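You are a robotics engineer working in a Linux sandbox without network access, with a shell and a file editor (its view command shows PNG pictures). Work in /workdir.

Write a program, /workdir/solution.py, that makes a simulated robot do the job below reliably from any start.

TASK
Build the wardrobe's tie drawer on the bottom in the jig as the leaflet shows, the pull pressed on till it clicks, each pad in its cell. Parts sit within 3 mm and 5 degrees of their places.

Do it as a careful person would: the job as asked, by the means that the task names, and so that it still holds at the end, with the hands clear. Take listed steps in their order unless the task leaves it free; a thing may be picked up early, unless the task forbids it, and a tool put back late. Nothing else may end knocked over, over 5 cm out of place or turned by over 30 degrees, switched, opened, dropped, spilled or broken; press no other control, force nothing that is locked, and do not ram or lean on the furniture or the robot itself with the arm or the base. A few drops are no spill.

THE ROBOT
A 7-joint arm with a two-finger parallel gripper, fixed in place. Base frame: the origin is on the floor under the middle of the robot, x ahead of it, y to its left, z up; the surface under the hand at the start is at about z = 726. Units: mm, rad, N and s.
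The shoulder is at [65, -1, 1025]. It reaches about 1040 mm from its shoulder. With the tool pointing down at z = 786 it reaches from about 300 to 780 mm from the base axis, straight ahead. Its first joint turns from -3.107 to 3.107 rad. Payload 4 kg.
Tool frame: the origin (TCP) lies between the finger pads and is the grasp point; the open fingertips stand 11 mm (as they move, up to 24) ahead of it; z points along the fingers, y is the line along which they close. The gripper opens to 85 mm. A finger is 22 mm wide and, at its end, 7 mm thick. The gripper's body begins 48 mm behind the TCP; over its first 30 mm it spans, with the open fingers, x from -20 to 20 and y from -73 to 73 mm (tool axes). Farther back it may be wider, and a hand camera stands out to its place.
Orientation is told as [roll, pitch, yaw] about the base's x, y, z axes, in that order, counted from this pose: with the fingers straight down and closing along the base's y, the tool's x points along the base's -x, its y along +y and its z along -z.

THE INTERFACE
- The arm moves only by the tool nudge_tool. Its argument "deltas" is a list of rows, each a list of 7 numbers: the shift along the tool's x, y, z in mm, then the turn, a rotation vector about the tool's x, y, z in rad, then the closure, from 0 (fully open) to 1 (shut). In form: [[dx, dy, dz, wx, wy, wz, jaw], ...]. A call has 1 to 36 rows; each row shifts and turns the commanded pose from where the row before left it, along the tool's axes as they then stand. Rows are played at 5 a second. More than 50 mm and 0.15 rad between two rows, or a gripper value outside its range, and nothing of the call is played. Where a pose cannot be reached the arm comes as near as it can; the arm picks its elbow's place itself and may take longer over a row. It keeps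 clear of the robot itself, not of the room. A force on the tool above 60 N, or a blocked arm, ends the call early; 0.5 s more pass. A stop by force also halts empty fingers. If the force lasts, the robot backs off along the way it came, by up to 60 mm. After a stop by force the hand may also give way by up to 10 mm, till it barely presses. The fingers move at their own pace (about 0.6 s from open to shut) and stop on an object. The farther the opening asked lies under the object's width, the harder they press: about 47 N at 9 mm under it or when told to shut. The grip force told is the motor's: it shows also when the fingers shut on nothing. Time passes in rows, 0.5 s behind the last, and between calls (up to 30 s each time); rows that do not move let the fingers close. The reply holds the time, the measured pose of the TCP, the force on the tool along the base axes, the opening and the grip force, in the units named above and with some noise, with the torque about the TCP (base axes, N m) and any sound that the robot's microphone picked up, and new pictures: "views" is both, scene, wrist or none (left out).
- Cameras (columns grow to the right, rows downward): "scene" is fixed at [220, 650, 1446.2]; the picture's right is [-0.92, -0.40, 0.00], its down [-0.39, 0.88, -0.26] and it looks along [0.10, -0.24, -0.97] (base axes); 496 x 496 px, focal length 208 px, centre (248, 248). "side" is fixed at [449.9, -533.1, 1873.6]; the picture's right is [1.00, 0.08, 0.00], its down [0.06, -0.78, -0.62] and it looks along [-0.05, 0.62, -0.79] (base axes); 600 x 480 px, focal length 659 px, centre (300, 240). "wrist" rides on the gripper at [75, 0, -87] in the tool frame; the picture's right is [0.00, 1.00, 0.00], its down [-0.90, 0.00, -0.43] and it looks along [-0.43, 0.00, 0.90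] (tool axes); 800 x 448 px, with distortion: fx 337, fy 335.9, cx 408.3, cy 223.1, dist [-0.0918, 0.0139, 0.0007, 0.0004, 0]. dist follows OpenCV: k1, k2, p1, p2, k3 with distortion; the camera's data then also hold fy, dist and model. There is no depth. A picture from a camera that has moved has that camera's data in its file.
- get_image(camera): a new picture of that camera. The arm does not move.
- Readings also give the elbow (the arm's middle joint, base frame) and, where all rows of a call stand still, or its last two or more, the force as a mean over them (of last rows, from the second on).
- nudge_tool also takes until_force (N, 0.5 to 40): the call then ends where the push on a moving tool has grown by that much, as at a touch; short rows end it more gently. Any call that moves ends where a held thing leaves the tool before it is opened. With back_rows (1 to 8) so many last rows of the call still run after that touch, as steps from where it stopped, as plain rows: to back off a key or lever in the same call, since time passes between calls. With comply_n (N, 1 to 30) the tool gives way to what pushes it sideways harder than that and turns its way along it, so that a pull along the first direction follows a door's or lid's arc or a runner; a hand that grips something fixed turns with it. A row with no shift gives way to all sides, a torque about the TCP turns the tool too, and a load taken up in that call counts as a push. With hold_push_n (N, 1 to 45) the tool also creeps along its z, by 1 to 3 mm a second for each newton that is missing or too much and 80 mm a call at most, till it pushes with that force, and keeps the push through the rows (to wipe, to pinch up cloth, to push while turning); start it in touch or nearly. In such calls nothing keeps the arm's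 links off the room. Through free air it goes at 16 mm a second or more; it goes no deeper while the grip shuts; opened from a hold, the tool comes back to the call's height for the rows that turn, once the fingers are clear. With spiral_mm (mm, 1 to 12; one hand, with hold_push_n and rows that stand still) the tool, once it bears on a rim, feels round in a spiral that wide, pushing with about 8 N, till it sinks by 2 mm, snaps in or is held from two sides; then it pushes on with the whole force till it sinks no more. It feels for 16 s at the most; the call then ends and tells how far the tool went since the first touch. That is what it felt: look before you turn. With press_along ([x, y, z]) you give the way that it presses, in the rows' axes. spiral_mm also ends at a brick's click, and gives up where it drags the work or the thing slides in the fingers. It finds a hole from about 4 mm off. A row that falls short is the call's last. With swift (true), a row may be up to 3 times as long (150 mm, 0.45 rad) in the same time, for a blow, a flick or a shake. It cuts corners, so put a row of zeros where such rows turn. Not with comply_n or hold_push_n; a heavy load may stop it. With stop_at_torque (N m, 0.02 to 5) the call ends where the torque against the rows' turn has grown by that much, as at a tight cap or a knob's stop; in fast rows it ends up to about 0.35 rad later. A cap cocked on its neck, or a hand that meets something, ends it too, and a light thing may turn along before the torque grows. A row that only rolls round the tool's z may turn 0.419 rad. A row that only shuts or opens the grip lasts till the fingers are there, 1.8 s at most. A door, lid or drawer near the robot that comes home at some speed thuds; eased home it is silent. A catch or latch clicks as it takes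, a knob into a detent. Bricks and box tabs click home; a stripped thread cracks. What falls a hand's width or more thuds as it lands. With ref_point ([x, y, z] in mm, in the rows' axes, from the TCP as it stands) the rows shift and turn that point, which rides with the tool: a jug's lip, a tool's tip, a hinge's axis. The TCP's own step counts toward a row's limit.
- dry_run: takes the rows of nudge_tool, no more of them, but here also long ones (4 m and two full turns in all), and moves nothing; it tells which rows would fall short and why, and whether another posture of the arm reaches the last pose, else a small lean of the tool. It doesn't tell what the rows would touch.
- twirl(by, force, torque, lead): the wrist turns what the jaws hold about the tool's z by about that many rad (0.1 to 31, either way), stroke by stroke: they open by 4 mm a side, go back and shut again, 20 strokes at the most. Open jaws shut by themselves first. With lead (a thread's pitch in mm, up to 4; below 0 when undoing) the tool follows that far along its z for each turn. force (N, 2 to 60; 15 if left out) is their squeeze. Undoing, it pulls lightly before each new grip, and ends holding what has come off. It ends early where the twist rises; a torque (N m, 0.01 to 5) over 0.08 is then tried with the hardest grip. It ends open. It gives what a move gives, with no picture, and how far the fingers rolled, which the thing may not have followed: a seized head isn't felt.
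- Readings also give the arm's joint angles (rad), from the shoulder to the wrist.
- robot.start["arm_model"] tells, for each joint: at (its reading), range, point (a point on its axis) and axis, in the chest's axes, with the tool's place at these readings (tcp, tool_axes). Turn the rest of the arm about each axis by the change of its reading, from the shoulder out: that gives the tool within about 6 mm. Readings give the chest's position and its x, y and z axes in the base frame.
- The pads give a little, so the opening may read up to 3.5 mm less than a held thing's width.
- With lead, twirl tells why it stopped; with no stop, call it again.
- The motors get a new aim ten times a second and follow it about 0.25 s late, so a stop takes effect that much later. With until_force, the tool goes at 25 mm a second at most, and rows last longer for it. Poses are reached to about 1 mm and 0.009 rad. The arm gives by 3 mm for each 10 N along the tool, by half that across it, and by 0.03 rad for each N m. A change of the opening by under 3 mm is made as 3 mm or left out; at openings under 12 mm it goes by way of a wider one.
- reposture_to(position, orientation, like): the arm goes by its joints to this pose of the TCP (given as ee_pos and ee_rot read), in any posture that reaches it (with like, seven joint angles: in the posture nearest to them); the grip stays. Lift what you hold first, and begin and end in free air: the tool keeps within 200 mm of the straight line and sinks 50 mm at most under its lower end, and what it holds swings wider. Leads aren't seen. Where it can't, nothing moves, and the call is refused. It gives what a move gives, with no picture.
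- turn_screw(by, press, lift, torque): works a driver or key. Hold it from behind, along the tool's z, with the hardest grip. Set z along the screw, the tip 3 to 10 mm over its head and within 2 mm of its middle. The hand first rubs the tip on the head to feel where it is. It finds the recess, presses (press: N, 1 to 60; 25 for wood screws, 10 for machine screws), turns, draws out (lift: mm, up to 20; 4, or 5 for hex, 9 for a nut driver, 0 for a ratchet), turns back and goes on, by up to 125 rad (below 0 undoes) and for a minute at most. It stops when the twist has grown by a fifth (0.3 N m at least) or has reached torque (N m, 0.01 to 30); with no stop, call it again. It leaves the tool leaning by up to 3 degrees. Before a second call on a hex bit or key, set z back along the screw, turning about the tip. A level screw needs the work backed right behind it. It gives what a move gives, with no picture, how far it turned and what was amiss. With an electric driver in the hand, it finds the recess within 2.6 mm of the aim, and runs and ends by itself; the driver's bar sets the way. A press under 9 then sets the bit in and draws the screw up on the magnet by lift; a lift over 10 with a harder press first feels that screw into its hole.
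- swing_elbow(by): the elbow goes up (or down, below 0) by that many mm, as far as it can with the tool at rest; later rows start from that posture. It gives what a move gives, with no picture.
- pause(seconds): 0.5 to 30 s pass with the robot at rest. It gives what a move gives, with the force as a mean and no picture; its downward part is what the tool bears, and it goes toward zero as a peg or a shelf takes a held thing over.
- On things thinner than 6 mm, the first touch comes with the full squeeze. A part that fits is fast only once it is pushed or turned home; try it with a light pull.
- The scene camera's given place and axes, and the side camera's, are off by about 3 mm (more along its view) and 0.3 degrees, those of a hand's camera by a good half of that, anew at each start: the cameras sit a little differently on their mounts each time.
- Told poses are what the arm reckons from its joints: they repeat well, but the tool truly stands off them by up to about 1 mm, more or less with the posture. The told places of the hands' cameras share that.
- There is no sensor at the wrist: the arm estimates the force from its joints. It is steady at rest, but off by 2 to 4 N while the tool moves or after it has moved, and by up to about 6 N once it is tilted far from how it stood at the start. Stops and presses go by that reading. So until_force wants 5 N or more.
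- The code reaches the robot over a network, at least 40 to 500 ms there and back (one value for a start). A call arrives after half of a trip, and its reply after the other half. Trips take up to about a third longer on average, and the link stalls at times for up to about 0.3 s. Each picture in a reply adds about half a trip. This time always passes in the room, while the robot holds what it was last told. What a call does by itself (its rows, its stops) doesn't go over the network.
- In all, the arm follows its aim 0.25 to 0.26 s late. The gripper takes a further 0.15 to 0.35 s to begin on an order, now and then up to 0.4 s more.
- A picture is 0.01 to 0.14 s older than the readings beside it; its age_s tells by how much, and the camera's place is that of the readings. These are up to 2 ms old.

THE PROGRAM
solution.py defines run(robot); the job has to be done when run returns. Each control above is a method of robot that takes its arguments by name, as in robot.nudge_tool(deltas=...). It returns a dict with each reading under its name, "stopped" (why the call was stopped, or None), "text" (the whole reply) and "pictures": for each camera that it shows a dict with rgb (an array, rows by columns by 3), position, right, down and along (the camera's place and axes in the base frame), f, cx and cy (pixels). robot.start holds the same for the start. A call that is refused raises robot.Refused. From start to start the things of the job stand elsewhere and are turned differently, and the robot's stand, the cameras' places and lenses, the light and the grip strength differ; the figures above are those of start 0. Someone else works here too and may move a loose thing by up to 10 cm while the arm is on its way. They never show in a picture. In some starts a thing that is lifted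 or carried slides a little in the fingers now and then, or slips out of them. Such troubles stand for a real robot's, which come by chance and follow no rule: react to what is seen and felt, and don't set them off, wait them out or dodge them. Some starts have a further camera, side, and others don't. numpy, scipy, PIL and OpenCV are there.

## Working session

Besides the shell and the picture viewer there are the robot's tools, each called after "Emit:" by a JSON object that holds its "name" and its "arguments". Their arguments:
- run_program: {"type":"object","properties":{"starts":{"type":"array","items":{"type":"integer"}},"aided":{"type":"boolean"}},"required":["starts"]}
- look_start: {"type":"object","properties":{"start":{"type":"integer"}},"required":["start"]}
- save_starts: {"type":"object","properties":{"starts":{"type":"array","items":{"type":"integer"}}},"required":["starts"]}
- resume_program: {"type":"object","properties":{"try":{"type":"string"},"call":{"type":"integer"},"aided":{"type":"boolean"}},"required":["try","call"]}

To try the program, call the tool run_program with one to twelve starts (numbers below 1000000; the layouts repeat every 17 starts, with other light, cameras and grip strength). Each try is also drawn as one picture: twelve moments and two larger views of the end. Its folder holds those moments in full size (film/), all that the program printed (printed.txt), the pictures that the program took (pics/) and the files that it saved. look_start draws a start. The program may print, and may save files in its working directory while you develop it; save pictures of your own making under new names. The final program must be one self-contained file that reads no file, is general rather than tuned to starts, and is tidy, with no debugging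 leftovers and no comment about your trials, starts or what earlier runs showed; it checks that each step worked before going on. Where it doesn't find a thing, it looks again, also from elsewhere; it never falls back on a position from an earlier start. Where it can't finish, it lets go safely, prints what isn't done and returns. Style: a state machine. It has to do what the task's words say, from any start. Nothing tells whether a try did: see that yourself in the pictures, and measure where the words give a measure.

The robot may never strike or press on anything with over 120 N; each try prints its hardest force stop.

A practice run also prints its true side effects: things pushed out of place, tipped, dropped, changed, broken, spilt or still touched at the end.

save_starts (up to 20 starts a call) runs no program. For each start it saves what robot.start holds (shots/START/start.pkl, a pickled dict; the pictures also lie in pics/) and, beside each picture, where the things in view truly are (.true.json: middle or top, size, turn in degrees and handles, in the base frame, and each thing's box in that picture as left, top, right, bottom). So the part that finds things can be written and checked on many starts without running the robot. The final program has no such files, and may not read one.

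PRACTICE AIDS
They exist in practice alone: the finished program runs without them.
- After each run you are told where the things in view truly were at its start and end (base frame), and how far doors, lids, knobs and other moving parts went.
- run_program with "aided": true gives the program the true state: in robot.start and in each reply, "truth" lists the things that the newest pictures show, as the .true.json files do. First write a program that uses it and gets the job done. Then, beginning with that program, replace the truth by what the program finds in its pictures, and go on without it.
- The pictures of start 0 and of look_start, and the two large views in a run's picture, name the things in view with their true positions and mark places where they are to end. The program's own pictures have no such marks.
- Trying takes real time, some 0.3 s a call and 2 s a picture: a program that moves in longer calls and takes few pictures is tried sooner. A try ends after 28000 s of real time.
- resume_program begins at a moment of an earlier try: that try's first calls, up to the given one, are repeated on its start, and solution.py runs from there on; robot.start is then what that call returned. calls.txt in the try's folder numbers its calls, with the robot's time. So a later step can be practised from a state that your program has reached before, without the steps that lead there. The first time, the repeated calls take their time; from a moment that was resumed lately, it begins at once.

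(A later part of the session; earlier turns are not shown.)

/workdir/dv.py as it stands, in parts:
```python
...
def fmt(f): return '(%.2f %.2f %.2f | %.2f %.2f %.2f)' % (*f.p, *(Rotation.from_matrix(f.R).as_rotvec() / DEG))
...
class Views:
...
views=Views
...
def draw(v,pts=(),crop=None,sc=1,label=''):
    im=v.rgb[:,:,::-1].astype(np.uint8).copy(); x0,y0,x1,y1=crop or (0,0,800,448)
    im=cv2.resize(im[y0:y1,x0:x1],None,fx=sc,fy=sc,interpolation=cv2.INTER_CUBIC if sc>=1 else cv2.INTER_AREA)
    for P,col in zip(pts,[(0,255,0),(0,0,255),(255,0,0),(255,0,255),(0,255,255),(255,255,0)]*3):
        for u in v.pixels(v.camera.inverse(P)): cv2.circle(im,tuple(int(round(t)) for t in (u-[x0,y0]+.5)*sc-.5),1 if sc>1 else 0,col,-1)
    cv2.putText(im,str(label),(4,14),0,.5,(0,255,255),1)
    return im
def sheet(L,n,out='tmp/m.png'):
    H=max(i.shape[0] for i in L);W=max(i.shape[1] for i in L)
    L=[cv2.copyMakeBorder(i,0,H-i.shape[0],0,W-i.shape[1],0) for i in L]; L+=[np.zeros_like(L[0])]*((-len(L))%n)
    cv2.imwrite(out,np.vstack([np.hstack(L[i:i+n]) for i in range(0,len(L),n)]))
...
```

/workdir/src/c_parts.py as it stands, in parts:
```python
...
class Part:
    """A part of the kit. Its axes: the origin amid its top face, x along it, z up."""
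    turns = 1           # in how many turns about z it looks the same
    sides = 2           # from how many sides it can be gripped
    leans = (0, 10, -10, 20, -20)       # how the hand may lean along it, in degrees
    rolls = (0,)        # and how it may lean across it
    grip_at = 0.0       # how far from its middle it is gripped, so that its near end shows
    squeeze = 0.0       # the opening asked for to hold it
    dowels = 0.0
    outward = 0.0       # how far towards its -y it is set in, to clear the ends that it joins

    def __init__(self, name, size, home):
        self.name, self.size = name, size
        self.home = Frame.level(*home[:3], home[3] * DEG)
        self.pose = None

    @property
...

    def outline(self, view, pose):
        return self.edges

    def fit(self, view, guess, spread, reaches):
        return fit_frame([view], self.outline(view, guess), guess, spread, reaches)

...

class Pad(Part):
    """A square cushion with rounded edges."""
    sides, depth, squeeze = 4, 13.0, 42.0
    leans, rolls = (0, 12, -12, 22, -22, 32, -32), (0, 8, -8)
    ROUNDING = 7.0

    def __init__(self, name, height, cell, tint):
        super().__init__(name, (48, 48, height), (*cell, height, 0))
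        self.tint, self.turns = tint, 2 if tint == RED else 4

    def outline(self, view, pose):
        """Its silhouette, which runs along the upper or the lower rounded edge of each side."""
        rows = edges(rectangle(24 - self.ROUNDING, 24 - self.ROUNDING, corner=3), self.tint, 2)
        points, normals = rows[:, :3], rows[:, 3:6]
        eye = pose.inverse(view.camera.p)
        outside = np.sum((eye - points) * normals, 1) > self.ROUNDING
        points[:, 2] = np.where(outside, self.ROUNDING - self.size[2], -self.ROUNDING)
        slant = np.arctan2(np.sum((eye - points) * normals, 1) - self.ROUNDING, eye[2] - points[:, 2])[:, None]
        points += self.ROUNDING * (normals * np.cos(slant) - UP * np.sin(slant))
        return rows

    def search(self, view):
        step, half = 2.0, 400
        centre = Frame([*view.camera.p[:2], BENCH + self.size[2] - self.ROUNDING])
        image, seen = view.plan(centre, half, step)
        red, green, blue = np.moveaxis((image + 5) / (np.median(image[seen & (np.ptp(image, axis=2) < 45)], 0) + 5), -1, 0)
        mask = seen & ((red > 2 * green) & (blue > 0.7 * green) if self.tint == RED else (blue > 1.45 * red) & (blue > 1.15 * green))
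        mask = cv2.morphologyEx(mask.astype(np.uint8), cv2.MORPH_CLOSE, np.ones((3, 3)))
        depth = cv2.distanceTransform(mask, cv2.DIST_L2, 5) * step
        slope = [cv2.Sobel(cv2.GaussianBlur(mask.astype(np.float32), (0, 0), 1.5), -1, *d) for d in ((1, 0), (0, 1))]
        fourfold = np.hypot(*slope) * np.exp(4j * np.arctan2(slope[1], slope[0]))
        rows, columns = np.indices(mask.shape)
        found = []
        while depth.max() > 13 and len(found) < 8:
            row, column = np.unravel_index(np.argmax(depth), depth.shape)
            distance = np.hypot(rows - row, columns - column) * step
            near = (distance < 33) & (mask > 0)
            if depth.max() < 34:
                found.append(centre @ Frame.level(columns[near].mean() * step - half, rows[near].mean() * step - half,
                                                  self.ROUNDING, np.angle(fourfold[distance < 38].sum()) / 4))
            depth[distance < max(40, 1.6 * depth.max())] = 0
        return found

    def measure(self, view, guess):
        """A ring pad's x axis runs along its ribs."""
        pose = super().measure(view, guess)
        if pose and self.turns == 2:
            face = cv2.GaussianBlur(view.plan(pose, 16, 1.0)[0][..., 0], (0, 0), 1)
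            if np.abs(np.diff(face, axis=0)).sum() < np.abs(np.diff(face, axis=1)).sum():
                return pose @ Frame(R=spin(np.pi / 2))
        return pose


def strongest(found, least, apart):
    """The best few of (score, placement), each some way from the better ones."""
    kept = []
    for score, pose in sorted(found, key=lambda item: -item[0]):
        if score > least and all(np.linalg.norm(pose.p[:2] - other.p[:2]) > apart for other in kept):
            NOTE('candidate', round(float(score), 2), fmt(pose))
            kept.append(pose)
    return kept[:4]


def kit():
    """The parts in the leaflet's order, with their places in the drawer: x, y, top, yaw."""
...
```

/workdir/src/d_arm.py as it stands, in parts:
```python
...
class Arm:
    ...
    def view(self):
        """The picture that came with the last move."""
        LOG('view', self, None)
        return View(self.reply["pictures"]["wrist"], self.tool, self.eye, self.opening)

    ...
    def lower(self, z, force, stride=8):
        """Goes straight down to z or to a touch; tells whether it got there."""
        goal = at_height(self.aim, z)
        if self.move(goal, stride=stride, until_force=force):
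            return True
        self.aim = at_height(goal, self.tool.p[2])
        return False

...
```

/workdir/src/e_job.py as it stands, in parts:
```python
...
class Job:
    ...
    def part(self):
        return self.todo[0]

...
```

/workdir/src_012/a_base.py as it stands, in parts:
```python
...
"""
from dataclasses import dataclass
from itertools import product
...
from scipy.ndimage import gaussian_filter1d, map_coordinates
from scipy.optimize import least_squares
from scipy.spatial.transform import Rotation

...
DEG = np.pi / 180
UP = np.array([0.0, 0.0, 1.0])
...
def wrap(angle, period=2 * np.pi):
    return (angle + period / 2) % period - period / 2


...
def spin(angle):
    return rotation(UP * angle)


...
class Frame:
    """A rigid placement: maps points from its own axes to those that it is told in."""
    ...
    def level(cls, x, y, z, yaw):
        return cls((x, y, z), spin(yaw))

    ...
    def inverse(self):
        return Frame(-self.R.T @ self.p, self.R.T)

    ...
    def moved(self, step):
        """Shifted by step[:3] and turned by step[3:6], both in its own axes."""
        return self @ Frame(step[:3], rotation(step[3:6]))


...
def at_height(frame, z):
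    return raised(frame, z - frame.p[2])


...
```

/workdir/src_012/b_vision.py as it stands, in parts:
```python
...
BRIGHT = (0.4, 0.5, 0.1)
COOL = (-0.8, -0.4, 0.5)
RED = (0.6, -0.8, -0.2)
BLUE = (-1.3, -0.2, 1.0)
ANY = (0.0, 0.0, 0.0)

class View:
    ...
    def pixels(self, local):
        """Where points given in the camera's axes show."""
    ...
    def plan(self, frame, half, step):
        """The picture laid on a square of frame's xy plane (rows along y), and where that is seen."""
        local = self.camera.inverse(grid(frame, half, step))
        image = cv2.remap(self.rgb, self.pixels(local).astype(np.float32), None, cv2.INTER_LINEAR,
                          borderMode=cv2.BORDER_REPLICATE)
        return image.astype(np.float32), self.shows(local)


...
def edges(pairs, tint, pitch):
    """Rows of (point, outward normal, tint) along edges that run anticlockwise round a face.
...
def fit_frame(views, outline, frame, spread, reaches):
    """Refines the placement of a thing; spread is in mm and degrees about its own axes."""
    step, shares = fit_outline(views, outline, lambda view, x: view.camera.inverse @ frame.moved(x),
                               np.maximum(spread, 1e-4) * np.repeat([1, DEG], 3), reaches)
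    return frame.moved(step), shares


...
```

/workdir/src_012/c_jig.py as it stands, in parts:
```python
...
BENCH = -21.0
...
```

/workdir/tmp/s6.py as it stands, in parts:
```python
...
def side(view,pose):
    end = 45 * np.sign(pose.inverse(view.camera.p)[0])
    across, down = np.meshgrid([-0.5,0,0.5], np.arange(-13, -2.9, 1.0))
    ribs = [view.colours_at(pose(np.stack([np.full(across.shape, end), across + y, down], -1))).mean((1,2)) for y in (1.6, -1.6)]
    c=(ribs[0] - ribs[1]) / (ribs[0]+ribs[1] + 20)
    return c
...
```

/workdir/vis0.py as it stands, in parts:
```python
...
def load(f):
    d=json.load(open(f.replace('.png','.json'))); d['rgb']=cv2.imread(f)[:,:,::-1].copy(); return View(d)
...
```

View /workdir/runs/013_start34/film.png

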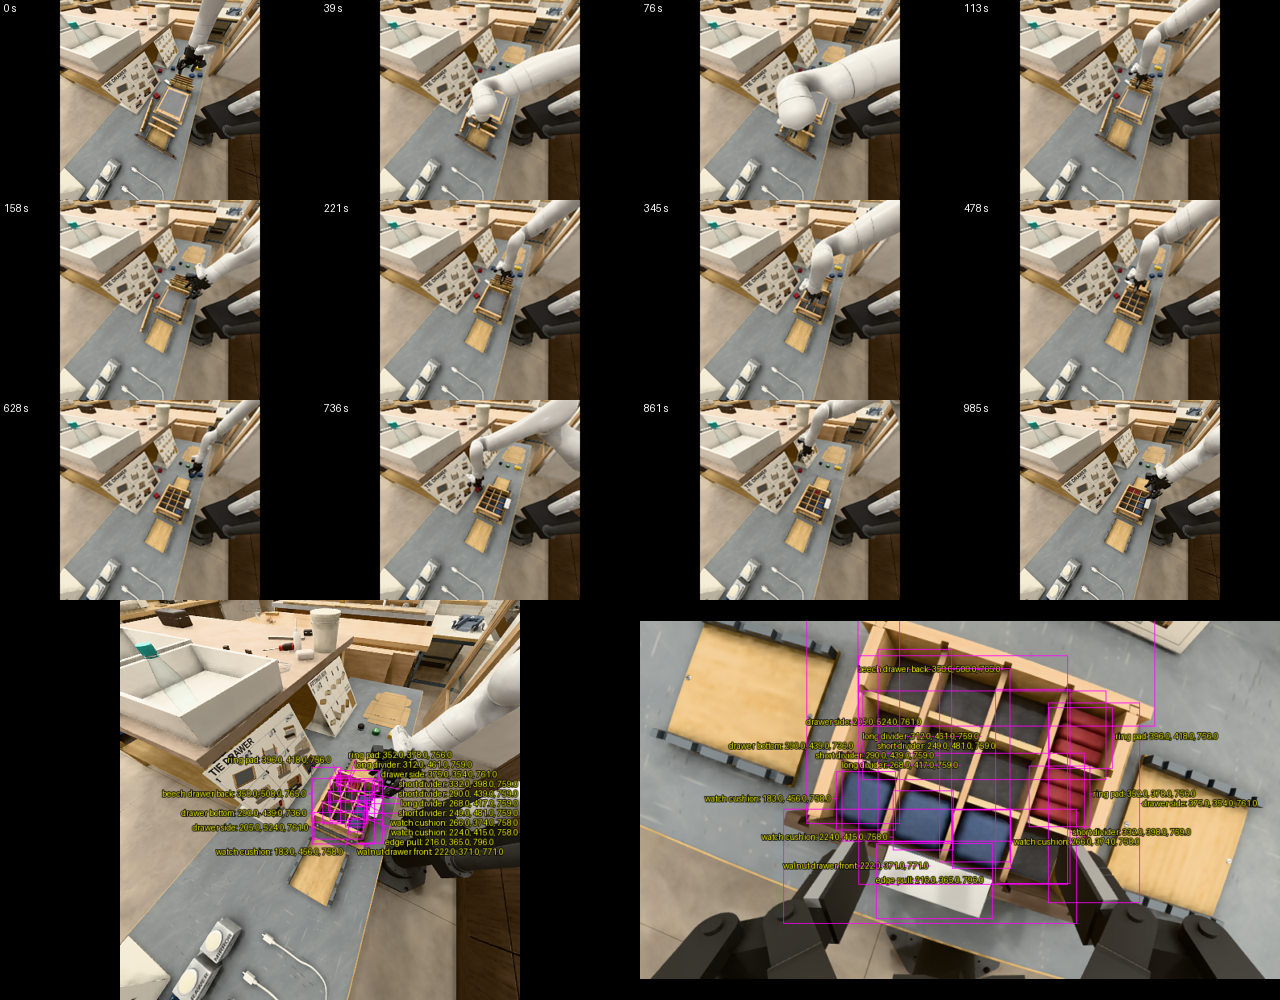

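```bash
cd /workdir; cat > sc.py <<'E'
# score the last aided view of each try against the places
exec(open('dv.py').read().split("if __name__")[0])
def score(truth,verbose=False):
    b=[t for t in truth if t['name']=='drawer bottom'][0]
    return b
if __name__=='__main__':
  for d in sorted(glob.glob(f'runs/{sys.argv[1]}_*'),key=lambda d:int(d.split('start')[1])):
    if not glob.glob(d+'/views.pkl'): continue
    m=pickle.load(open(d+'/views.pkl','rb'))[-1]; W=Frame(*m['work']); T=m['truth']
    if not T: continue
    b=[t for t in T if t['name']=='drawer bottom'][0]; 
    B=Frame.level(*b['centre'][:2],b['foot_top_z'][1],W.yaw+wrap(b['yaw']*DEG-W.yaw,np.pi/2)); out=d.split('start')[1]+' jig(%.1f %.1f %.1f)'%(*(W.inverse@B).p[:2],(W.inverse@B).yaw/DEG)
    for p in kit():
        key=p.name.split()[-1]; key={'divider':' '.join(p.name.split()[-2:])}.get(key,key)
        C=[t for t in T if key in t['name']]
        if not C: out+=f' {p.name}:?'; continue
        P=[B.inverse@Frame.level(*t['centre'][:2],t['foot_top_z'][1],t['yaw']*DEG) for t in C]
        q=min(P,key=lambda q:np.linalg.norm(q.p-p.home.p)); e=q.p-p.home.p; a=wrap(q.yaw-p.home.yaw,np.pi/2 if isinstance(p,Pad) else 2*np.pi/p.turns)/DEG
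        if np.linalg.norm(e[:2])>1.8 or abs(e[2])>1.2 or abs(a)>2 or (isinstance(p,Pad) and len(sys.argv)>2): out+=' | '+''.join(w[0] for w in p.name.split()[:-1])+p.name.split()[-1][:2]+':%.1f %.1f %.1f %.1f°'%(*e,a)
    print(out)
E
python sc.py 013 p; python - <<'E'
import pickle
m=pickle.load(open('runs/013_start34/views.pkl','rb'))[-1]
for t in m['truth'][:2]+m['truth'][-2:]: print(t)
E
for s in 34 37 40 41 43; do echo == $s; grep -E "^(HOME|fall)" runs/013_start$s/notes.txt | tail -14 | grep -E "cushion|pad|fall|pull" | cut -c1-100 | tr '\n' ' ' | sed 's/fall/\n fall/g; s/HOME//g; s/-\?0.00 -\?0.00//g'; echo; done
```

```text
34 jig(0.6 1.0 -0.1) | lsi:-0.2 0.0 0.0 90.0° | rsi:0.2 0.0 0.0 90.0° | lwcu:0.1 -1.6 0.0 0.0° | mwcu:-0.4 -1.6 0.0 1.0° | rwcu:-0.3 -0.9 0.0 0.0° | nrpa:-0.8 0.7 0.0 1.0° | frpa:2.1 -1.9 0.0 0.0°
35 jig(-0.8 -0.1 0.1) | lsi:1.0 -1.0 0.0 90.0° | rsi:1.0 -1.0 0.0 90.0° | ba:-286.0 -96.0 -34.0 90.0° | nldi:196.0 31.0 -6.0 -90.0° | fldi:196.0 -31.0 -6.0 -90.0° | lsdi:314.5 -0.0 -6.0 0.0° | msdi:256.0 -0.0 -6.0 0.0° | rsdi:197.5 -0.0 -6.0 0.0° | pu:0.0 273.8 -70.0 -5.0° | lwcu:403.7 -74.0 -21.0 -9.0° | mwcu:345.2 -74.0 -21.0 -9.0° | rwcu:286.7 -74.0 -21.0 -9.0° | nrpa:164.3 162.0 -21.0 -2.0° | frpa:164.3 100.0 -21.0 -2.0°
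37 jig(-1.0 -0.1 0.0) | lsi:0.0 0.0 0.0 90.0° | rsi:0.0 1.0 0.0 90.0° | lwcu:2.7 0.0 0.0 0.0° | mwcu:2.2 0.0 0.0 -0.0° | rwcu:0.7 0.0 0.0 -1.0° | nrpa:1.2 0.0 0.0 -0.0° | frpa:1.2 -62.0 0.0 -0.0°
38 jig(0.2 -0.8 0.1) | lsi:0.5 0.7 0.0 90.0° | rsi:-0.5 0.7 0.0 90.0° | lwcu:0.1 1.2 0.0 0.0° | mwcu:8.7 3.3 14.0 -1.0° | rwcu:-49.8 3.3 14.0 -1.0° | nrpa:209.9 207.2 -21.0 5.0° | frpa:209.9 145.2 -21.0 5.0°
40 jig(1.2 -1.6 0.1) | lsi:0.5 0.7 0.0 90.0° | rsi:0.2 1.4 0.0 90.0° | lwcu:0.1 2.6 0.0 0.0° | mwcu:0.3 1.9 0.0 1.0° | rwcu:-0.3 1.9 0.0 0.0° | nrpa:1.3 1.4 0.0 1.0° | frpa:-0.1 -1.2 0.0 1.0°
41 jig(-0.2 0.1 -0.0) | lsi:-0.9 0.7 0.0 90.0° | rsi:-0.5 0.7 0.0 90.0° | lwcu:0.1 1.2 0.0 1.0° | mwcu:-0.4 1.2 0.0 0.0° | rwcu:-1.7 0.5 0.0 0.0° | nrpa:-1.5 1.4 0.0 0.0° | frpa:-1.5 1.6 0.0 0.0°
43 jig(0.2 0.4 -0.0) | lsi:0.0 1.0 0.0 90.0° | rsi:0.0 0.0 0.0 90.0° | lwcu:-0.3 2.0 0.0 -0.0° | mwcu:0.2 1.0 0.0 -0.0° | rwcu:0.7 1.0 0.0 0.0° | nrpa:-0.8 0.0 0.0 0.0° | frpa:-0.7 1.0 0.0 0.0°
{'name': 'drawer side', 'centre': [205.0, 524.0, 761.0], 'size': [12.0, 192.0, 55.0], 'yaw': -45.0, 'tilt': 0, 'foot_top_z': [734.0, 789.0]}
{'name': 'drawer side', 'centre': [375.0, 354.0, 761.0], 'size': [12.0, 192.0, 55.0], 'yaw': 135.0, 'tilt': 0, 'foot_top_z': [734.0, 789.0]}
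{'name': 'edge pull', 'centre': [216.0, 365.0, 796.0], 'size': [90.0, 34.0, 11.0], 'yaw': -45.0, 'tilt': 0, 'foot_top_z': [790.0, 801.0]}
{'name': 'drawer bottom', 'centre': [290.0, 439.0, 736.0], 'size': [276.0, 204.0, 9.0], 'yaw': -45.0, 'tilt': 0, 'foot_top_z': [732.0, 741.0]}
== 34
 pull (-0.03 1.30 -0.02 |  0.11) [1. 1.] 
 fall 26.98721312074897  left watch cushion (-0.64 -0.46 0.01 |  0.42) [1. 1.] 
 fall 15.298376019643936  middle watch cushion (-0.52 0.60 0.00 |  0.50) [1.   0.96] 
 fall 15.476713997735896  right watch cushion (-0.80 0.26 0.00 |  -0.44) [0.86 1.  ] 
 fall 19.980605728059682 
 fall 19.637803451717993  near ring pad (-0.80 0.48 0.00 |  0.85) [0.54 0.86] 
 fall 23.48334746692242  far ring pad (1.50 -1.16 -0.01 |  -0.10) [0.64 0.93] 
== 37
 pull (-0.66 0.91 -0.05 |  0.01) [1.   0.95] 
 fall 20.482719864921307  left watch cushion (0.54 -0.44 0.02 |  -0.11) [0.5  0.93] 
 fall 15.390408180575193  middle watch cushion (0.48 0.90 0.02 |  0.02) [0.93 0.5 ] 
 fall 15.315140851765147  right watch cushion (0.16 0.29 0.00 |  -1.36) [0.61 0.57] 
 fall 19.425749946319808  near ring pad (0.60 -0.18 0.01 |  -0.15) [0.71 0.93] 
== 40
 pull (1.02 0.68 -0.06 |  0.17) [1. 1.] 
 fall 27.76439126746385  left watch cushion (0.04 2.88 0.02 |  -0.00) [0.71 0.93] 
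 fall 16.201201599845422  middle watch cushion (0.15 2.69 0.03 |  0.57) [0.71 1.  ] 
 fall 16.006171734547305  right watch cushion (-0.90 -1.39 0.02 |  -0.63) [1.   0.39] 
 fall 19.25111530880065 
 fall 18.928846751989607  near ring pad (1.50 0.55 0.00 |  0.72) [0.68 1.  ] 
 fall 30.622039086546827  far ring pad (-0.01 -1.63 -0.00 |  1.60) [0.75 0.93] 
== 41
 pull (-0.39 0.31 -0.03 |  0.08) [1. 1.] 
 fall 26.086205086373297  left watch cushion (-0.23 1.59 0.01 |  0.16) [0.89 0.46] 
 fall 14.724093018749372  middle watch cushion (-0.53 0.77 0.00 |  -0.68) [0.89 0.5 ] 
 fall 13.90253844203108  right watch cushion (0.45 1.18 -0.00 |  -0.07) [1. 1.] 
 fall 17.393863386836742  near ring pad (-1.41 0.56 0.00 |  -0.36) [0.61 0.5 ] 
 fall 31.673053781575565  far ring pad (-1.75 1.07 0.02 |  -0.39) [0.39 1.  ] 
== 43
 pull (-0.39 1.02 -0.05 |  -0.05) [1.   0.99] 
 fall 26.265939788396093  left watch cushion (-0.54 2.48 0.01 |  0.22) [0.93 0.5 ] 
 fall 14.974147224518862  middle watch cushion (0.05 1.46 0.01 |  0.29) [0.89 0.5 ] 
 fall 14.63147310054664  right watch cushion (2.83 0.12 0.02 |  -0.79) [0.82 0.64] 
 fall 19.296609610354135 
 fall 19.49761296918031  near ring pad (0.82 0.18 0.01 |  -1.06) [0.46 0.79] 
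 fall 33.36814461094464 
 fall 30.957521466006277  far ring pad (1.28 -0.71 -0.00 |  0.44) [0.29 0.5 ] 
```

```bash
cd /workdir; sed -i "s/np.pi\/2 if isinstance(p,Pad) else/np.pi\/2 if isinstance(p,Pad) or key=='side' else/" sc.py; F='s/stopped in row.*asked/STOP/; s/until_force/uf/'; awk '/## next_part back/{f=1} f' runs/013_start35/notes.txt | sed "$F" | cut -c1-170 | head -32; echo; for s in 34 40; do awk '/## grasp near ring/{f=1} /TROUBLE/{if(f)exit} f' runs/013_start$s/notes.txt | sed "$F" | cut -c1-170 | tail -11; done
```

```text
## next_part back
## approach back
grips [2.6, 9.1, 9.5, 9.6, 16.0] (-305.00 0.00 42.00 | 0.00 0.00 -90.00)
  t=133.1 [-305.     1.5  106.1] yaw -90.4 [-0.  -0.1] off [-0.   1.5  1.6] F [1. 0. 2.] M [ 0.05  0.08 -0.  ] op 25.1 0.1  
  view 20
measure [('(0.40 0.04 -0.55 | -0.00 -0.00 -0.05)', array([1., 1.])), ('(-0.11 0.04 -0.09 | -0.00 -0.00 179.96)', array([0.24, 0.97]))]
## grasp back
  t=135.0 [-304.6    1.    74.4] yaw -90.4 [-0.  -0.1] off [0.3 1.4 0.4] F [ 0. -1.  2.] M [ 0.27 -0.01 -0.05] op 25.1 0.0  
  t=136.8 [-304.8    1.6   44.6] yaw -90.4 [-0.  -0.1] off [0.1 2.  0.6] F [ 1. -0.  1.] M [0.14 0.26 0.11] op 25.1 0.1 {'uf': 10} 
  t=138.0 [-304.7    1.5   44.7] yaw -90.3 [-0.  -0.1] off [0.2 1.9 0.7] F [ 1. -0.  1.] M [0.09 0.22 0.14] op 12.2 46.2  
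  t=138.8 [-304.7    1.5   44.7] yaw -90.3 [-0.  -0.1] off [0.2 1.9 0.7] F [ 1. -0.  1.] M [0.1  0.21 0.14] op 12.2 45.3  
  view 21
gripped (0.03 0.38 0.01 | 0.00 -0.00 0.10) [1.   0.88]
channel False
follow (0.06 0.00 -0.12 | 0.00 -0.16 0.00) 1.88
held (1.91 0.38 -0.73 | -0.00 0.00 0.10)
  t=140.3 [-305.5    1.6   68.8] yaw -90.3 [-0.  -0.1] off [-0.6  2.   0.8] F [-1. -1. -1.] M [ 0.29 -0.2  -0.1 ] op 12.2 46.0  
## check_grip back
mates [[0.0, 0.0, 0.0], [0.0, 0.0, 0.0]]
  t=144.3 [-24.1  72.4 126. ] yaw 180.0 [0.  0.1] off [0.9 0.4 0.8] F [-1. -1.  0.] M [ 0.16 -0.28 -0.04] op 12.2 45.4  
  view 22
follow None 0.0
checked (-0.06 0.76 -0.00 | -0.00 -0.00 -0.05) [0.04 0.56] (1.91 0.38 -0.73 | -0.00 0.00 0.10)
  t=145.3 [  1.6  98.  125.7] yaw 180.0 [-0.1  0.1] off [-0.3  0.7  0.5] F [ 0. -1. -1.] M [0.13 0.01 0.08] op 12.2 46.0  
## enter back
PECK 0 [0. 0. 0.]
  t=146.3 [  2.   99.5 114.5] yaw 180.0 [ 0.2 -0. ] off [0.1 2.2 9.3] F [ 1. -2. 16.] M [-0.02  0.17  0.14] op 12.2 45.9  
  t=147.1 [  2.3 102.  113.4] yaw 180.0 [ 1. -0.] off [0.4 4.7 8.2] F [ 0.  1. 29.] M [-0.04  0.17  0.15] op 12.5 46.1  
  t=147.9 [  2.1  99.1 109.9] yaw 179.9 [ 0.4 -0.1] off [0.2 1.8 4.7] F [-1.  1. 37.] M [-0.01  0.21  0.16] op 12.2 45.8  
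TROUBLE the hand did not reach its place
## recover back
  t=148.7 [  2.2  99.3 109.8] yaw 179.8 [ 0.4 -0. ] off [ 0.1  0.2 -0.1] F [-1.  1. 37.] M [-0.01  0.21  0.16] op 12.2 45.8  

  t=733.1 [ 49.9 175.   17.1] yaw -25.9 [0.2 0.1] off [-1.1  1.2 -0.7] F [1. 1. 1.] M [-0.07 -0.01 -0.1 ] op 48.1 29.5  
  t=734.1 [ 49.9 175.   17.1] yaw -25.9 [0.2 0.1] off [-1.1  1.2 -0.7] F [0. 1. 0.] M [-0.08 -0.03 -0.11] op 48.1 29.3  
  view 91
held (1.56 0.00 0.67 | -0.11 -0.11 0.00)
  t=735.6 [ 49.8 174.9  42.2] yaw -25.9 [0.3 0.1] off [-1.3  1.1  0.4] F [-0.  0. -0.] M [-0.01 -0.16 -0.25] op 48.1 29.2  
## lay_pad near ring pad
  t=738.9 [ 85.4   0.7 110.5] yaw -0.0 [ 0.1 -0. ] off [-0.8  0.7 -1.3] F [ 1. -1. -0.] M [ 0.21 -0.01 -0.08] op 48.1 29.0  
  view 92
follow None 0.0
fall 19.980605728059682
  t=742.5 [85.6  1.2 58.1] yaw -0.1 [ 0.1 -0. ] off [-0.6  1.2  0.3] F [0. 1. 0.] M [-0.04 -0.14 -0.02] op 48.1 29.3 {'uf': 7} STOP; the commanded pose now lies on the ro
  t=696.5 [448.3 109.4  19.3] yaw -79.3 [11.9  2.4] off [-0.3  1.7 -0. ] F [-1. -0. -0.] M [ 0.04 -0.19 -0.06] op 48.0 25.3  
  t=697.5 [448.4 109.3  19.3] yaw -79.3 [11.9  2.3] off [-0.2  1.6 -0. ] F [-1. -0. -0.] M [ 0.04 -0.18 -0.06] op 48.0 25.5  
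  view 82
held (-1.61 -0.00 0.05 | 0.00 0.09 0.00)
  t=699.1 [449.1 109.9  43.2] yaw -79.3 [11.9  2.3] off [ 0.6  2.2 -0.1] F [-1. -1. -2.] M [ 0.11  0.09 -0.23] op 48.0 25.4  
## lay_pad near ring pad
  t=704.0 [ 86.6   0.9 114.4] yaw -179.7 [ -0.2 -12.2] off [0.4 0.9 0.1] F [-0.  1. -1.] M [ 0.11 -0.08 -0.02] op 48.0 25.2  
  view 83
follow None 0.0
fall 19.25111530880065
  t=707.6 [86.8  0.8 58.9] yaw -179.6 [ -0.1 -12.2] off [ 0.5  0.8 -0.6] F [-0.  2.  3.] M [-0.25  0.17 -0.11] op 48.0 25.1 {'uf': 7} STOP; the commanded pose now lies on
```

```bash
cd /workdir; python - <<'E'
exec(open('dv.py').read().split("if __name__")[0])
L=[]
V=Views('013_start35'); L+=[draw(V[k],sc=.62,label=f'35 {k}') for k in (21,22,23)]
print([ (t['name'],V[22].work.inverse(t['centre']).round(),t['tilt'],t['foot_top_z']) for t in V[22].truth if 'back' in t['name']])
V=Views('013_start34'); L+=[draw(V[k],sc=.62,label=f'34 {k}') for k in (90,91,92)]
print([ (t['name'],V[92].work.inverse(t['centre']).round(),t['tilt'],t['foot_top_z']) for t in V[92].truth if 'ring' in t['name']])
V=Views('013_start40'); L+=[draw(V[k],sc=.62,label=f'40 {k}') for k in (81,82,83)]
print([ (t['name'],V[83].work.inverse(t['centre']).round(),t['tilt'],t['foot_top_z']) for t in V[83].truth if 'ring' in t['name']])
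sheet(L,3)
E
```

```text
[('beech drawer back', array([-26.,  73.,  83.]), 1, [800.0, 849.0])]
[('ring pad', array([329., 290.,  -6.]), 0, [720.0, 750.0]), ('ring pad', array([87.,  1., 88.]), 0, [813.0, 844.0])]
[('ring pad', array([470.,  14.,  -7.]), 0, [720.0, 750.0]), ('ring pad', array([90., -1., 88.]), 1, [815.0, 846.0])]
```

View /workdir/tmp/m.png

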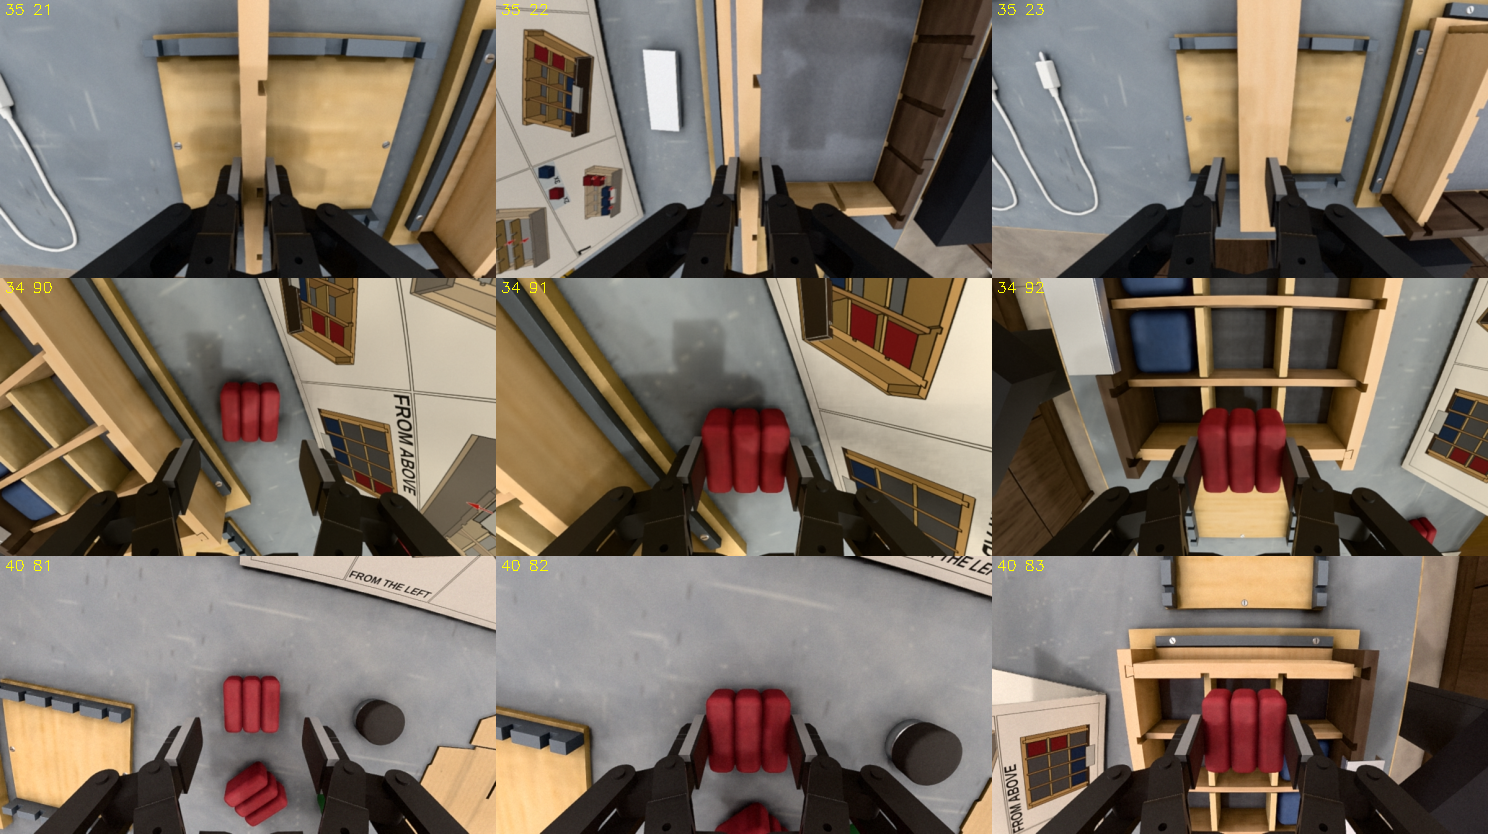

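```bash
cd /workdir; cat > tmp/p1.py <<'E'
exec(open('dv.py').read().split("if __name__")[0])
K=kit(); L=[]
for s,k,p in [(34,90,13),(34,91,13),(43,376,13),(43,378,13),(40,82,13),(34,-2,14),(41,-2,14),(43,-2,14)]:
    V=Views(f'013_start{s}'); v=V[k]; part=K[p]
    T=[v.work.inverse@Frame.level(*t['centre'][:2],t['foot_top_z'][1],t['yaw']*DEG) for t in v.truth if 'ring' in t['name']]
    P=min(T,key=lambda q:np.linalg.norm(v.pixels(v.camera.inverse(q.p))-[400,200]))
    Q,sh=part.fit(v,P,(4,4,.1,0,0,3),(6,3,2)); print(s,k,fmt(P),fmt(P.inverse@Q),sh.round(2))
    c=v.pixels(v.camera.inverse(P(-UP*10))); h=int(337/np.linalg.norm(v.camera.p-P.p)*42); x0=int(c[0]-h); y0=int(max(0,c[1]-h))
    L.append(draw(v,[Q(part.outline(v,Q)[:,:3]),Q([[0,0,0],[5,0,0],[10,0,0]])],(x0,y0,x0+2*h,y0+2*h),380/(2*h),f'{s} {k}'))
sheet(L,4)
E
python tmp/p1.py
```

```text
34 90 (51.92 174.88 9.48 | -0.00 -0.00 153.88) (0.38 1.34 0.01 | -0.00 -0.00 0.18) [0.71 1.  ]
34 91 (51.92 174.88 9.48 | -0.00 -0.00 153.88) (0.93 1.00 0.03 | 0.00 -0.00 -0.59) [0.54 0.33]
43 376 (77.26 155.41 9.51 | 0.00 0.00 157.98) (-0.12 -0.17 0.01 | -0.00 -0.00 -0.06) [0.43 0.79]
43 378 (77.26 155.41 9.51 | 0.00 0.00 157.98) (0.03 0.12 0.00 | 0.00 0.00 -0.44) [0.57 1.  ]
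40 82 (447.93 109.15 8.31 | 0.00 -0.00 -78.94) (-0.96 -0.09 0.03 | 0.00 0.00 0.10) [0.43 0.07]
34 -2 (90.57 60.95 30.48 | -0.00 0.00 179.88) (-2.73 0.00 -0.01 | 0.00 0.00 0.38) [0.5  0.86]
41 -2 (86.05 63.65 30.28 | 0.00 -0.00 -0.03) (-1.19 -0.57 0.02 | -0.00 0.00 0.14) [0.57 1.  ]
43 -2 (87.22 63.41 30.51 | -0.00 0.00 -0.02) (-2.29 0.60 0.03 | 0.00 0.00 0.24) [0.64 1.  ]
```

View /workdir/tmp/m.png

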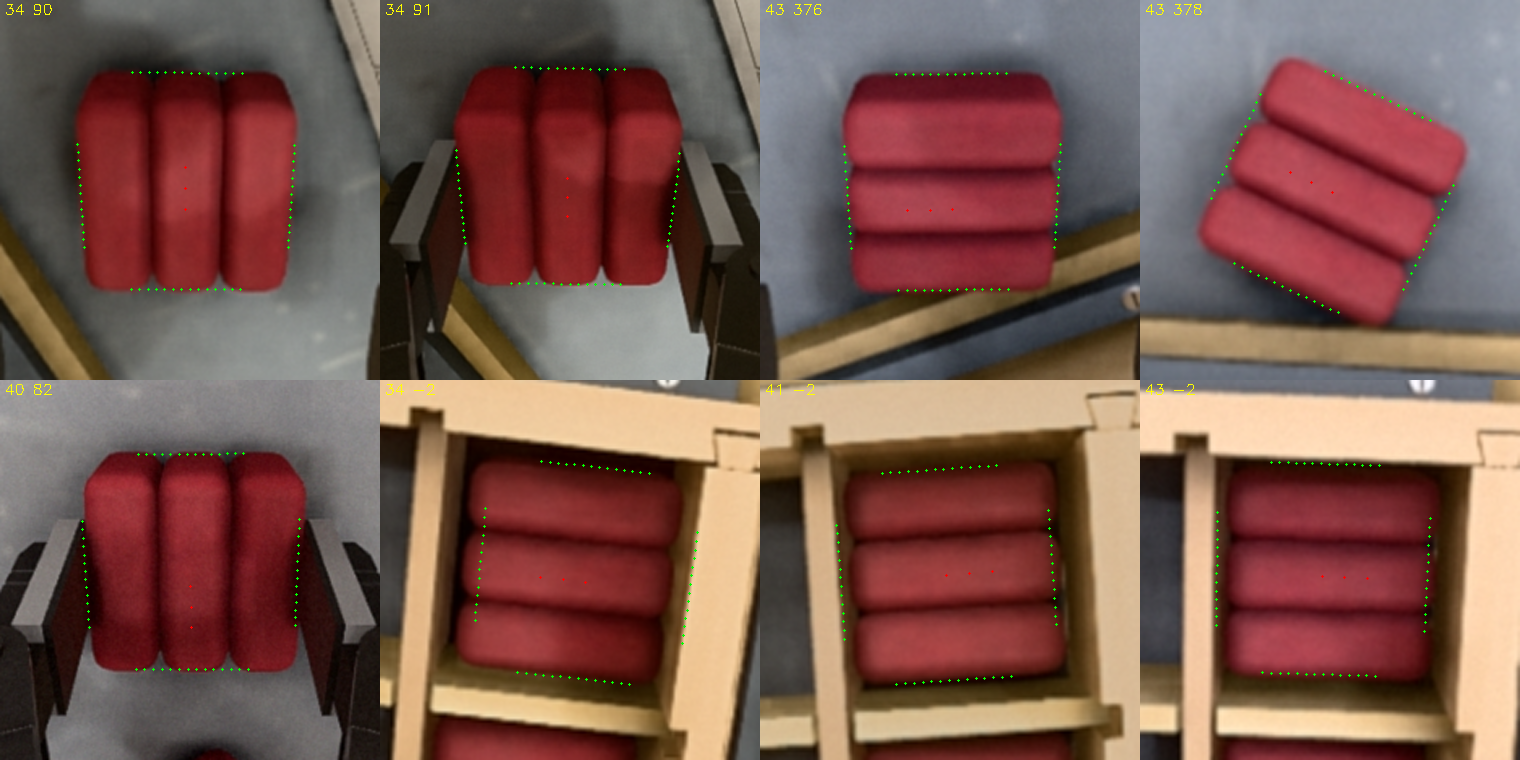

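```bash
cd /workdir; python - <<'E'
s=open('src/c_parts.py').read()
a=s.index('class Pad(Part):'); b=s.index('def strongest')
s=s[:a]+'''class Pad(Part):
    """A square pad with rounded edges: a blue cushion, or a red ring pad of three rolls."""
    sides, depth = 4, 14.0
    leans, rolls = (0, 12, -12, 22, -22, 32, -32), (0, 8, -8)

    def __init__(self, name, cell, ribbed):
        height, self.rounding, self.turns = (30, 5, 2) if ribbed else (34, 7, 4)
        super().__init__(name, (48, 48, height), (*cell, height, 0))
        self.ribbed, flat = ribbed, 24 - self.rounding
        self.edges = edges([Frame(R=spin(k * np.pi / 2))([(flat, low, 0), (flat, high, 0)])
                            for k in range(4) for low, high in ((-18, -13), (-3, 3), (13, 18))], BRIGHT, 1.5)

    def masked(self, view):
        """The view with all that has the pad's colour in white, and the rest in black."""
        image = view.rgb.astype(np.float32) + 6
        grey = np.median(image[(np.ptp(image, axis=2) < 0.3 * image.max(2)) & (image.max(2) > 50)], 0)
        red, green, blue = np.moveaxis(np.log(cv2.blur(image, (2, 2), anchor=(0, 0)) / grey), -1, 0)
        red, green, blue = np.moveaxis(np.log(cv2.GaussianBlur(image, (3, 3), 0.6) / grey), -1, 0)
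        strength = np.minimum(red - green - 0.55, blue - green + 0.45) if self.ribbed else blue - red - 0.25
        masked = copy(view)
        masked.rgb = np.repeat(np.clip(0.5 + strength / 0.2, 0, 1)[..., None] * 100, 3, axis=2).astype(np.uint8)
        return masked

    def fit(self, view, guess, spread, reaches):
        """Fits its silhouette, which runs along the upper or the lower rounded edge of each side."""
        rows, eye = self.edges.copy(), guess.inverse(view.camera.p)
        points, normals = rows[:, :3], rows[:, 3:6]
        beyond = np.sum((eye - points) * normals, 1) - self.rounding
        points[:, 2] = np.where(beyond > 0, self.rounding - self.size[2], -self.rounding)
        slant = np.arctan2(beyond, eye[2] - points[:, 2])[:, None]
        points += self.rounding * (normals * np.cos(slant) - UP * np.sin(slant))
        return fit_frame([self.masked(view)], rows, guess, spread, reaches)

    def search(self, view):
        step, half = 2.0, 400
        centre = Frame([*view.camera.p[:2], BENCH + self.size[2] - self.rounding])
        image, seen = self.masked(view).plan(centre, half, step)
        mask = cv2.morphologyEx((seen & (image[..., 0] > 50)).astype(np.uint8), cv2.MORPH_CLOSE, np.ones((3, 3)))
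        depth = cv2.distanceTransform(mask, cv2.DIST_L2, 5) * step
        slope = [cv2.Sobel(cv2.GaussianBlur(mask.astype(np.float32), (0, 0), 1.5), -1, *d) for d in ((1, 0), (0, 1))]
        fourfold = np.hypot(*slope) * np.exp(4j * np.arctan2(slope[1], slope[0]))
        rows, columns = np.indices(mask.shape)
        found = []
        while depth.max() > 13 and len(found) < 8:
            row, column = np.unravel_index(np.argmax(depth), depth.shape)
            distance = np.hypot(rows - row, columns - column) * step
            near = (distance < 33) & (mask > 0)
            if depth.max() < 34:
                found.append(centre @ Frame.level(columns[near].mean() * step - half, rows[near].mean() * step - half,
                                                  self.rounding, np.angle(fourfold[distance < 38].sum()) / 4))
            depth[distance < max(40, 1.6 * depth.max())] = 0
        return found

    def measure(self, view, guess):
        """A ring pad's x axis runs along its rolls."""
        pose = super().measure(view, guess)
        if pose and self.ribbed:
            face = cv2.GaussianBlur(view.plan(pose, 16, 1.0)[0][..., 0], (0, 0), 1)
            if np.abs(np.diff(face, axis=0)).sum() < np.abs(np.diff(face, axis=1)).sum():
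                return pose @ Frame(R=spin(np.pi / 2))
        return pose


'''+s[b:]
s=s.replace('''        red, green, blue = np.moveaxis(np.log(cv2.blur(image, (2, 2), anchor=(0, 0)) / grey), -1, 0)
''','')
s=s.replace('''    def outline(self, view, pose):
        return self.edges

''','').replace("fit_frame([view], self.outline(view, guess), guess, spread, reaches)","fit_frame([view], self.edges, guess, spread, reaches)")
s=s.replace("    squeeze = 0.0       # the opening asked for to hold it\n","")
import re
s=re.sub(r'Pad\(("[a-z ]+"), 34, (\(.*?\)), BLUE\)',r'Pad(\1, \2, ribbed=False)',s); s=re.sub(r'Pad\(("[a-z ]+"), 30, (\(.*?\)), RED\)',r'Pad(\1, \2, ribbed=True)',s)
open('src/c_parts.py','w').write(s)
s=open('src/b_vision.py').read(); s=s.replace('RED = (0.6, -0.8, -0.2)\nBLUE = (-1.3, -0.2, 1.0)\n',''); open('src/b_vision.py','w').write(s)
s=open('src/a_base.py').read(); s=s.replace('from dataclasses','from copy import copy\nfrom dataclasses').replace('from scipy.optimize import least_squares\n',''); open('src/a_base.py','w').write(s)
E
cat > tmp/p2.py <<'E'
exec(open('dv.py').read().split("if __name__")[0])
import collections
K=kit(); R=collections.defaultdict(list); L=[]
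for s in (34,37,38,40,41,43):
    V=Views(f'013_start{s}'); N=open(f'runs/013_start{s}/notes.txt').read().split('\n'); seen=collections.Counter()
    for l in N:
        if l.startswith('##'): st=l.split()[1]; nm=' '.join(l.split()[2:])
        if l.startswith('  view') and ('pad' in nm or 'cush' in nm) and st in('search','approach','inspect','grasp'):
            seen[st,nm]+=1
            if seen[st,nm]>4: continue
            k=int(l.split()[1]); v=V[k]; part=[p for p in K if p.name==nm][0]
            T=[v.work.inverse@Frame.level(*t['centre'][:2],t['foot_top_z'][1],t['yaw']*DEG) for t in v.truth if nm.split()[-1] in t['name']]
            if not T: continue
            P=min(T,key=lambda q:np.linalg.norm(v.pixels(v.camera.inverse(q.p))-[400,200]))
            if np.linalg.norm(v.pixels(v.camera.inverse(P.p))-[400,220])>70: continue
            P=at_height(P,part.size[2]+(0 if P.p[2]>20 else BENCH))
            Q,sh=part.fit(v,P.moved([1.5,-1.5,0,0,0,.03]),(4,4,.5,0,0,3),(12,6,3,2)); e=Q.p-P.p
            R[nm.split()[-1],st].append([*e,wrap(Q.yaw-P.yaw)/DEG,*sh])
            if (sh.min()<.6 and st!='grasp' or st=='inspect' and s in(34,41)) and len(L)<18:
                c=v.pixels(v.camera.inverse(P(-UP*10))); h=int(337/np.linalg.norm(v.camera.p-P.p)*42); x0=int(c[0]-h); y0=int(max(0,c[1]-h))
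                L.append(np.vstack([draw(w,[],(x0,y0,x0+2*h,y0+2*h),200/(2*h),f'{s} {k} {sh.round(1)}') for w in (v,part.masked(v))]))
for k,r in R.items():
    r=np.array(r); print(k,len(r),'mean',r.mean(0).round(2),'sd',r.std(0).round(2)[:4],'max',np.abs(r).max(0).round(1)[:4],'minshare',r.min(0)[4:].round(2))
sheet(L,7)
E
python tmp/p2.py
```

```text
('cushion', 'search') 19 mean [ 0.01  0.   -0.05  0.1   0.94  0.94] sd [0.7  0.72 0.1  0.33] max [1.9 1.6 0.2 0.8] minshare [0.8 0.7]
('cushion', 'approach') 21 mean [ 0.    0.01 -0.46  0.05  0.83  0.86] sd [0.65 0.63 0.19 0.31] max [1.6 1.4 0.7 0.8] minshare [0.4 0.7]
('cushion', 'inspect') 16 mean [ 0.08 -0.19 -0.28 -0.11  0.87  0.78] sd [0.91 0.61 0.18 0.35] max [2.3 1.3 0.6 0.7] minshare [0.45 0.2 ]
('pad', 'approach') 23 mean [-0.4  -0.11 -0.16  0.09  0.98  0.99] sd [0.72 0.68 0.13 0.33] max [2.  1.7 0.4 0.6] minshare [0.8  0.85]
('pad', 'inspect') 9 mean [-0.66  0.45 -0.11  0.53  0.77  0.67] sd [0.91 1.04 0.3  0.89] max [2.5 1.9 0.6 2.4] minshare [0.3 0.5]
('pad', 'search') 11 mean [-0.17 -0.14 -0.08  0.12  1.    1.  ] sd [0.83 0.74 0.02 0.31] max [1.9 1.5 0.1 0.6] minshare [1. 1.]
('pad', 'grasp') 1 mean [ 0.28 -0.91 -0.46  0.26  1.    0.6 ] sd [0. 0. 0. 0.] max [0.3 0.9 0.5 0.3] minshare [1.  0.6]
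```

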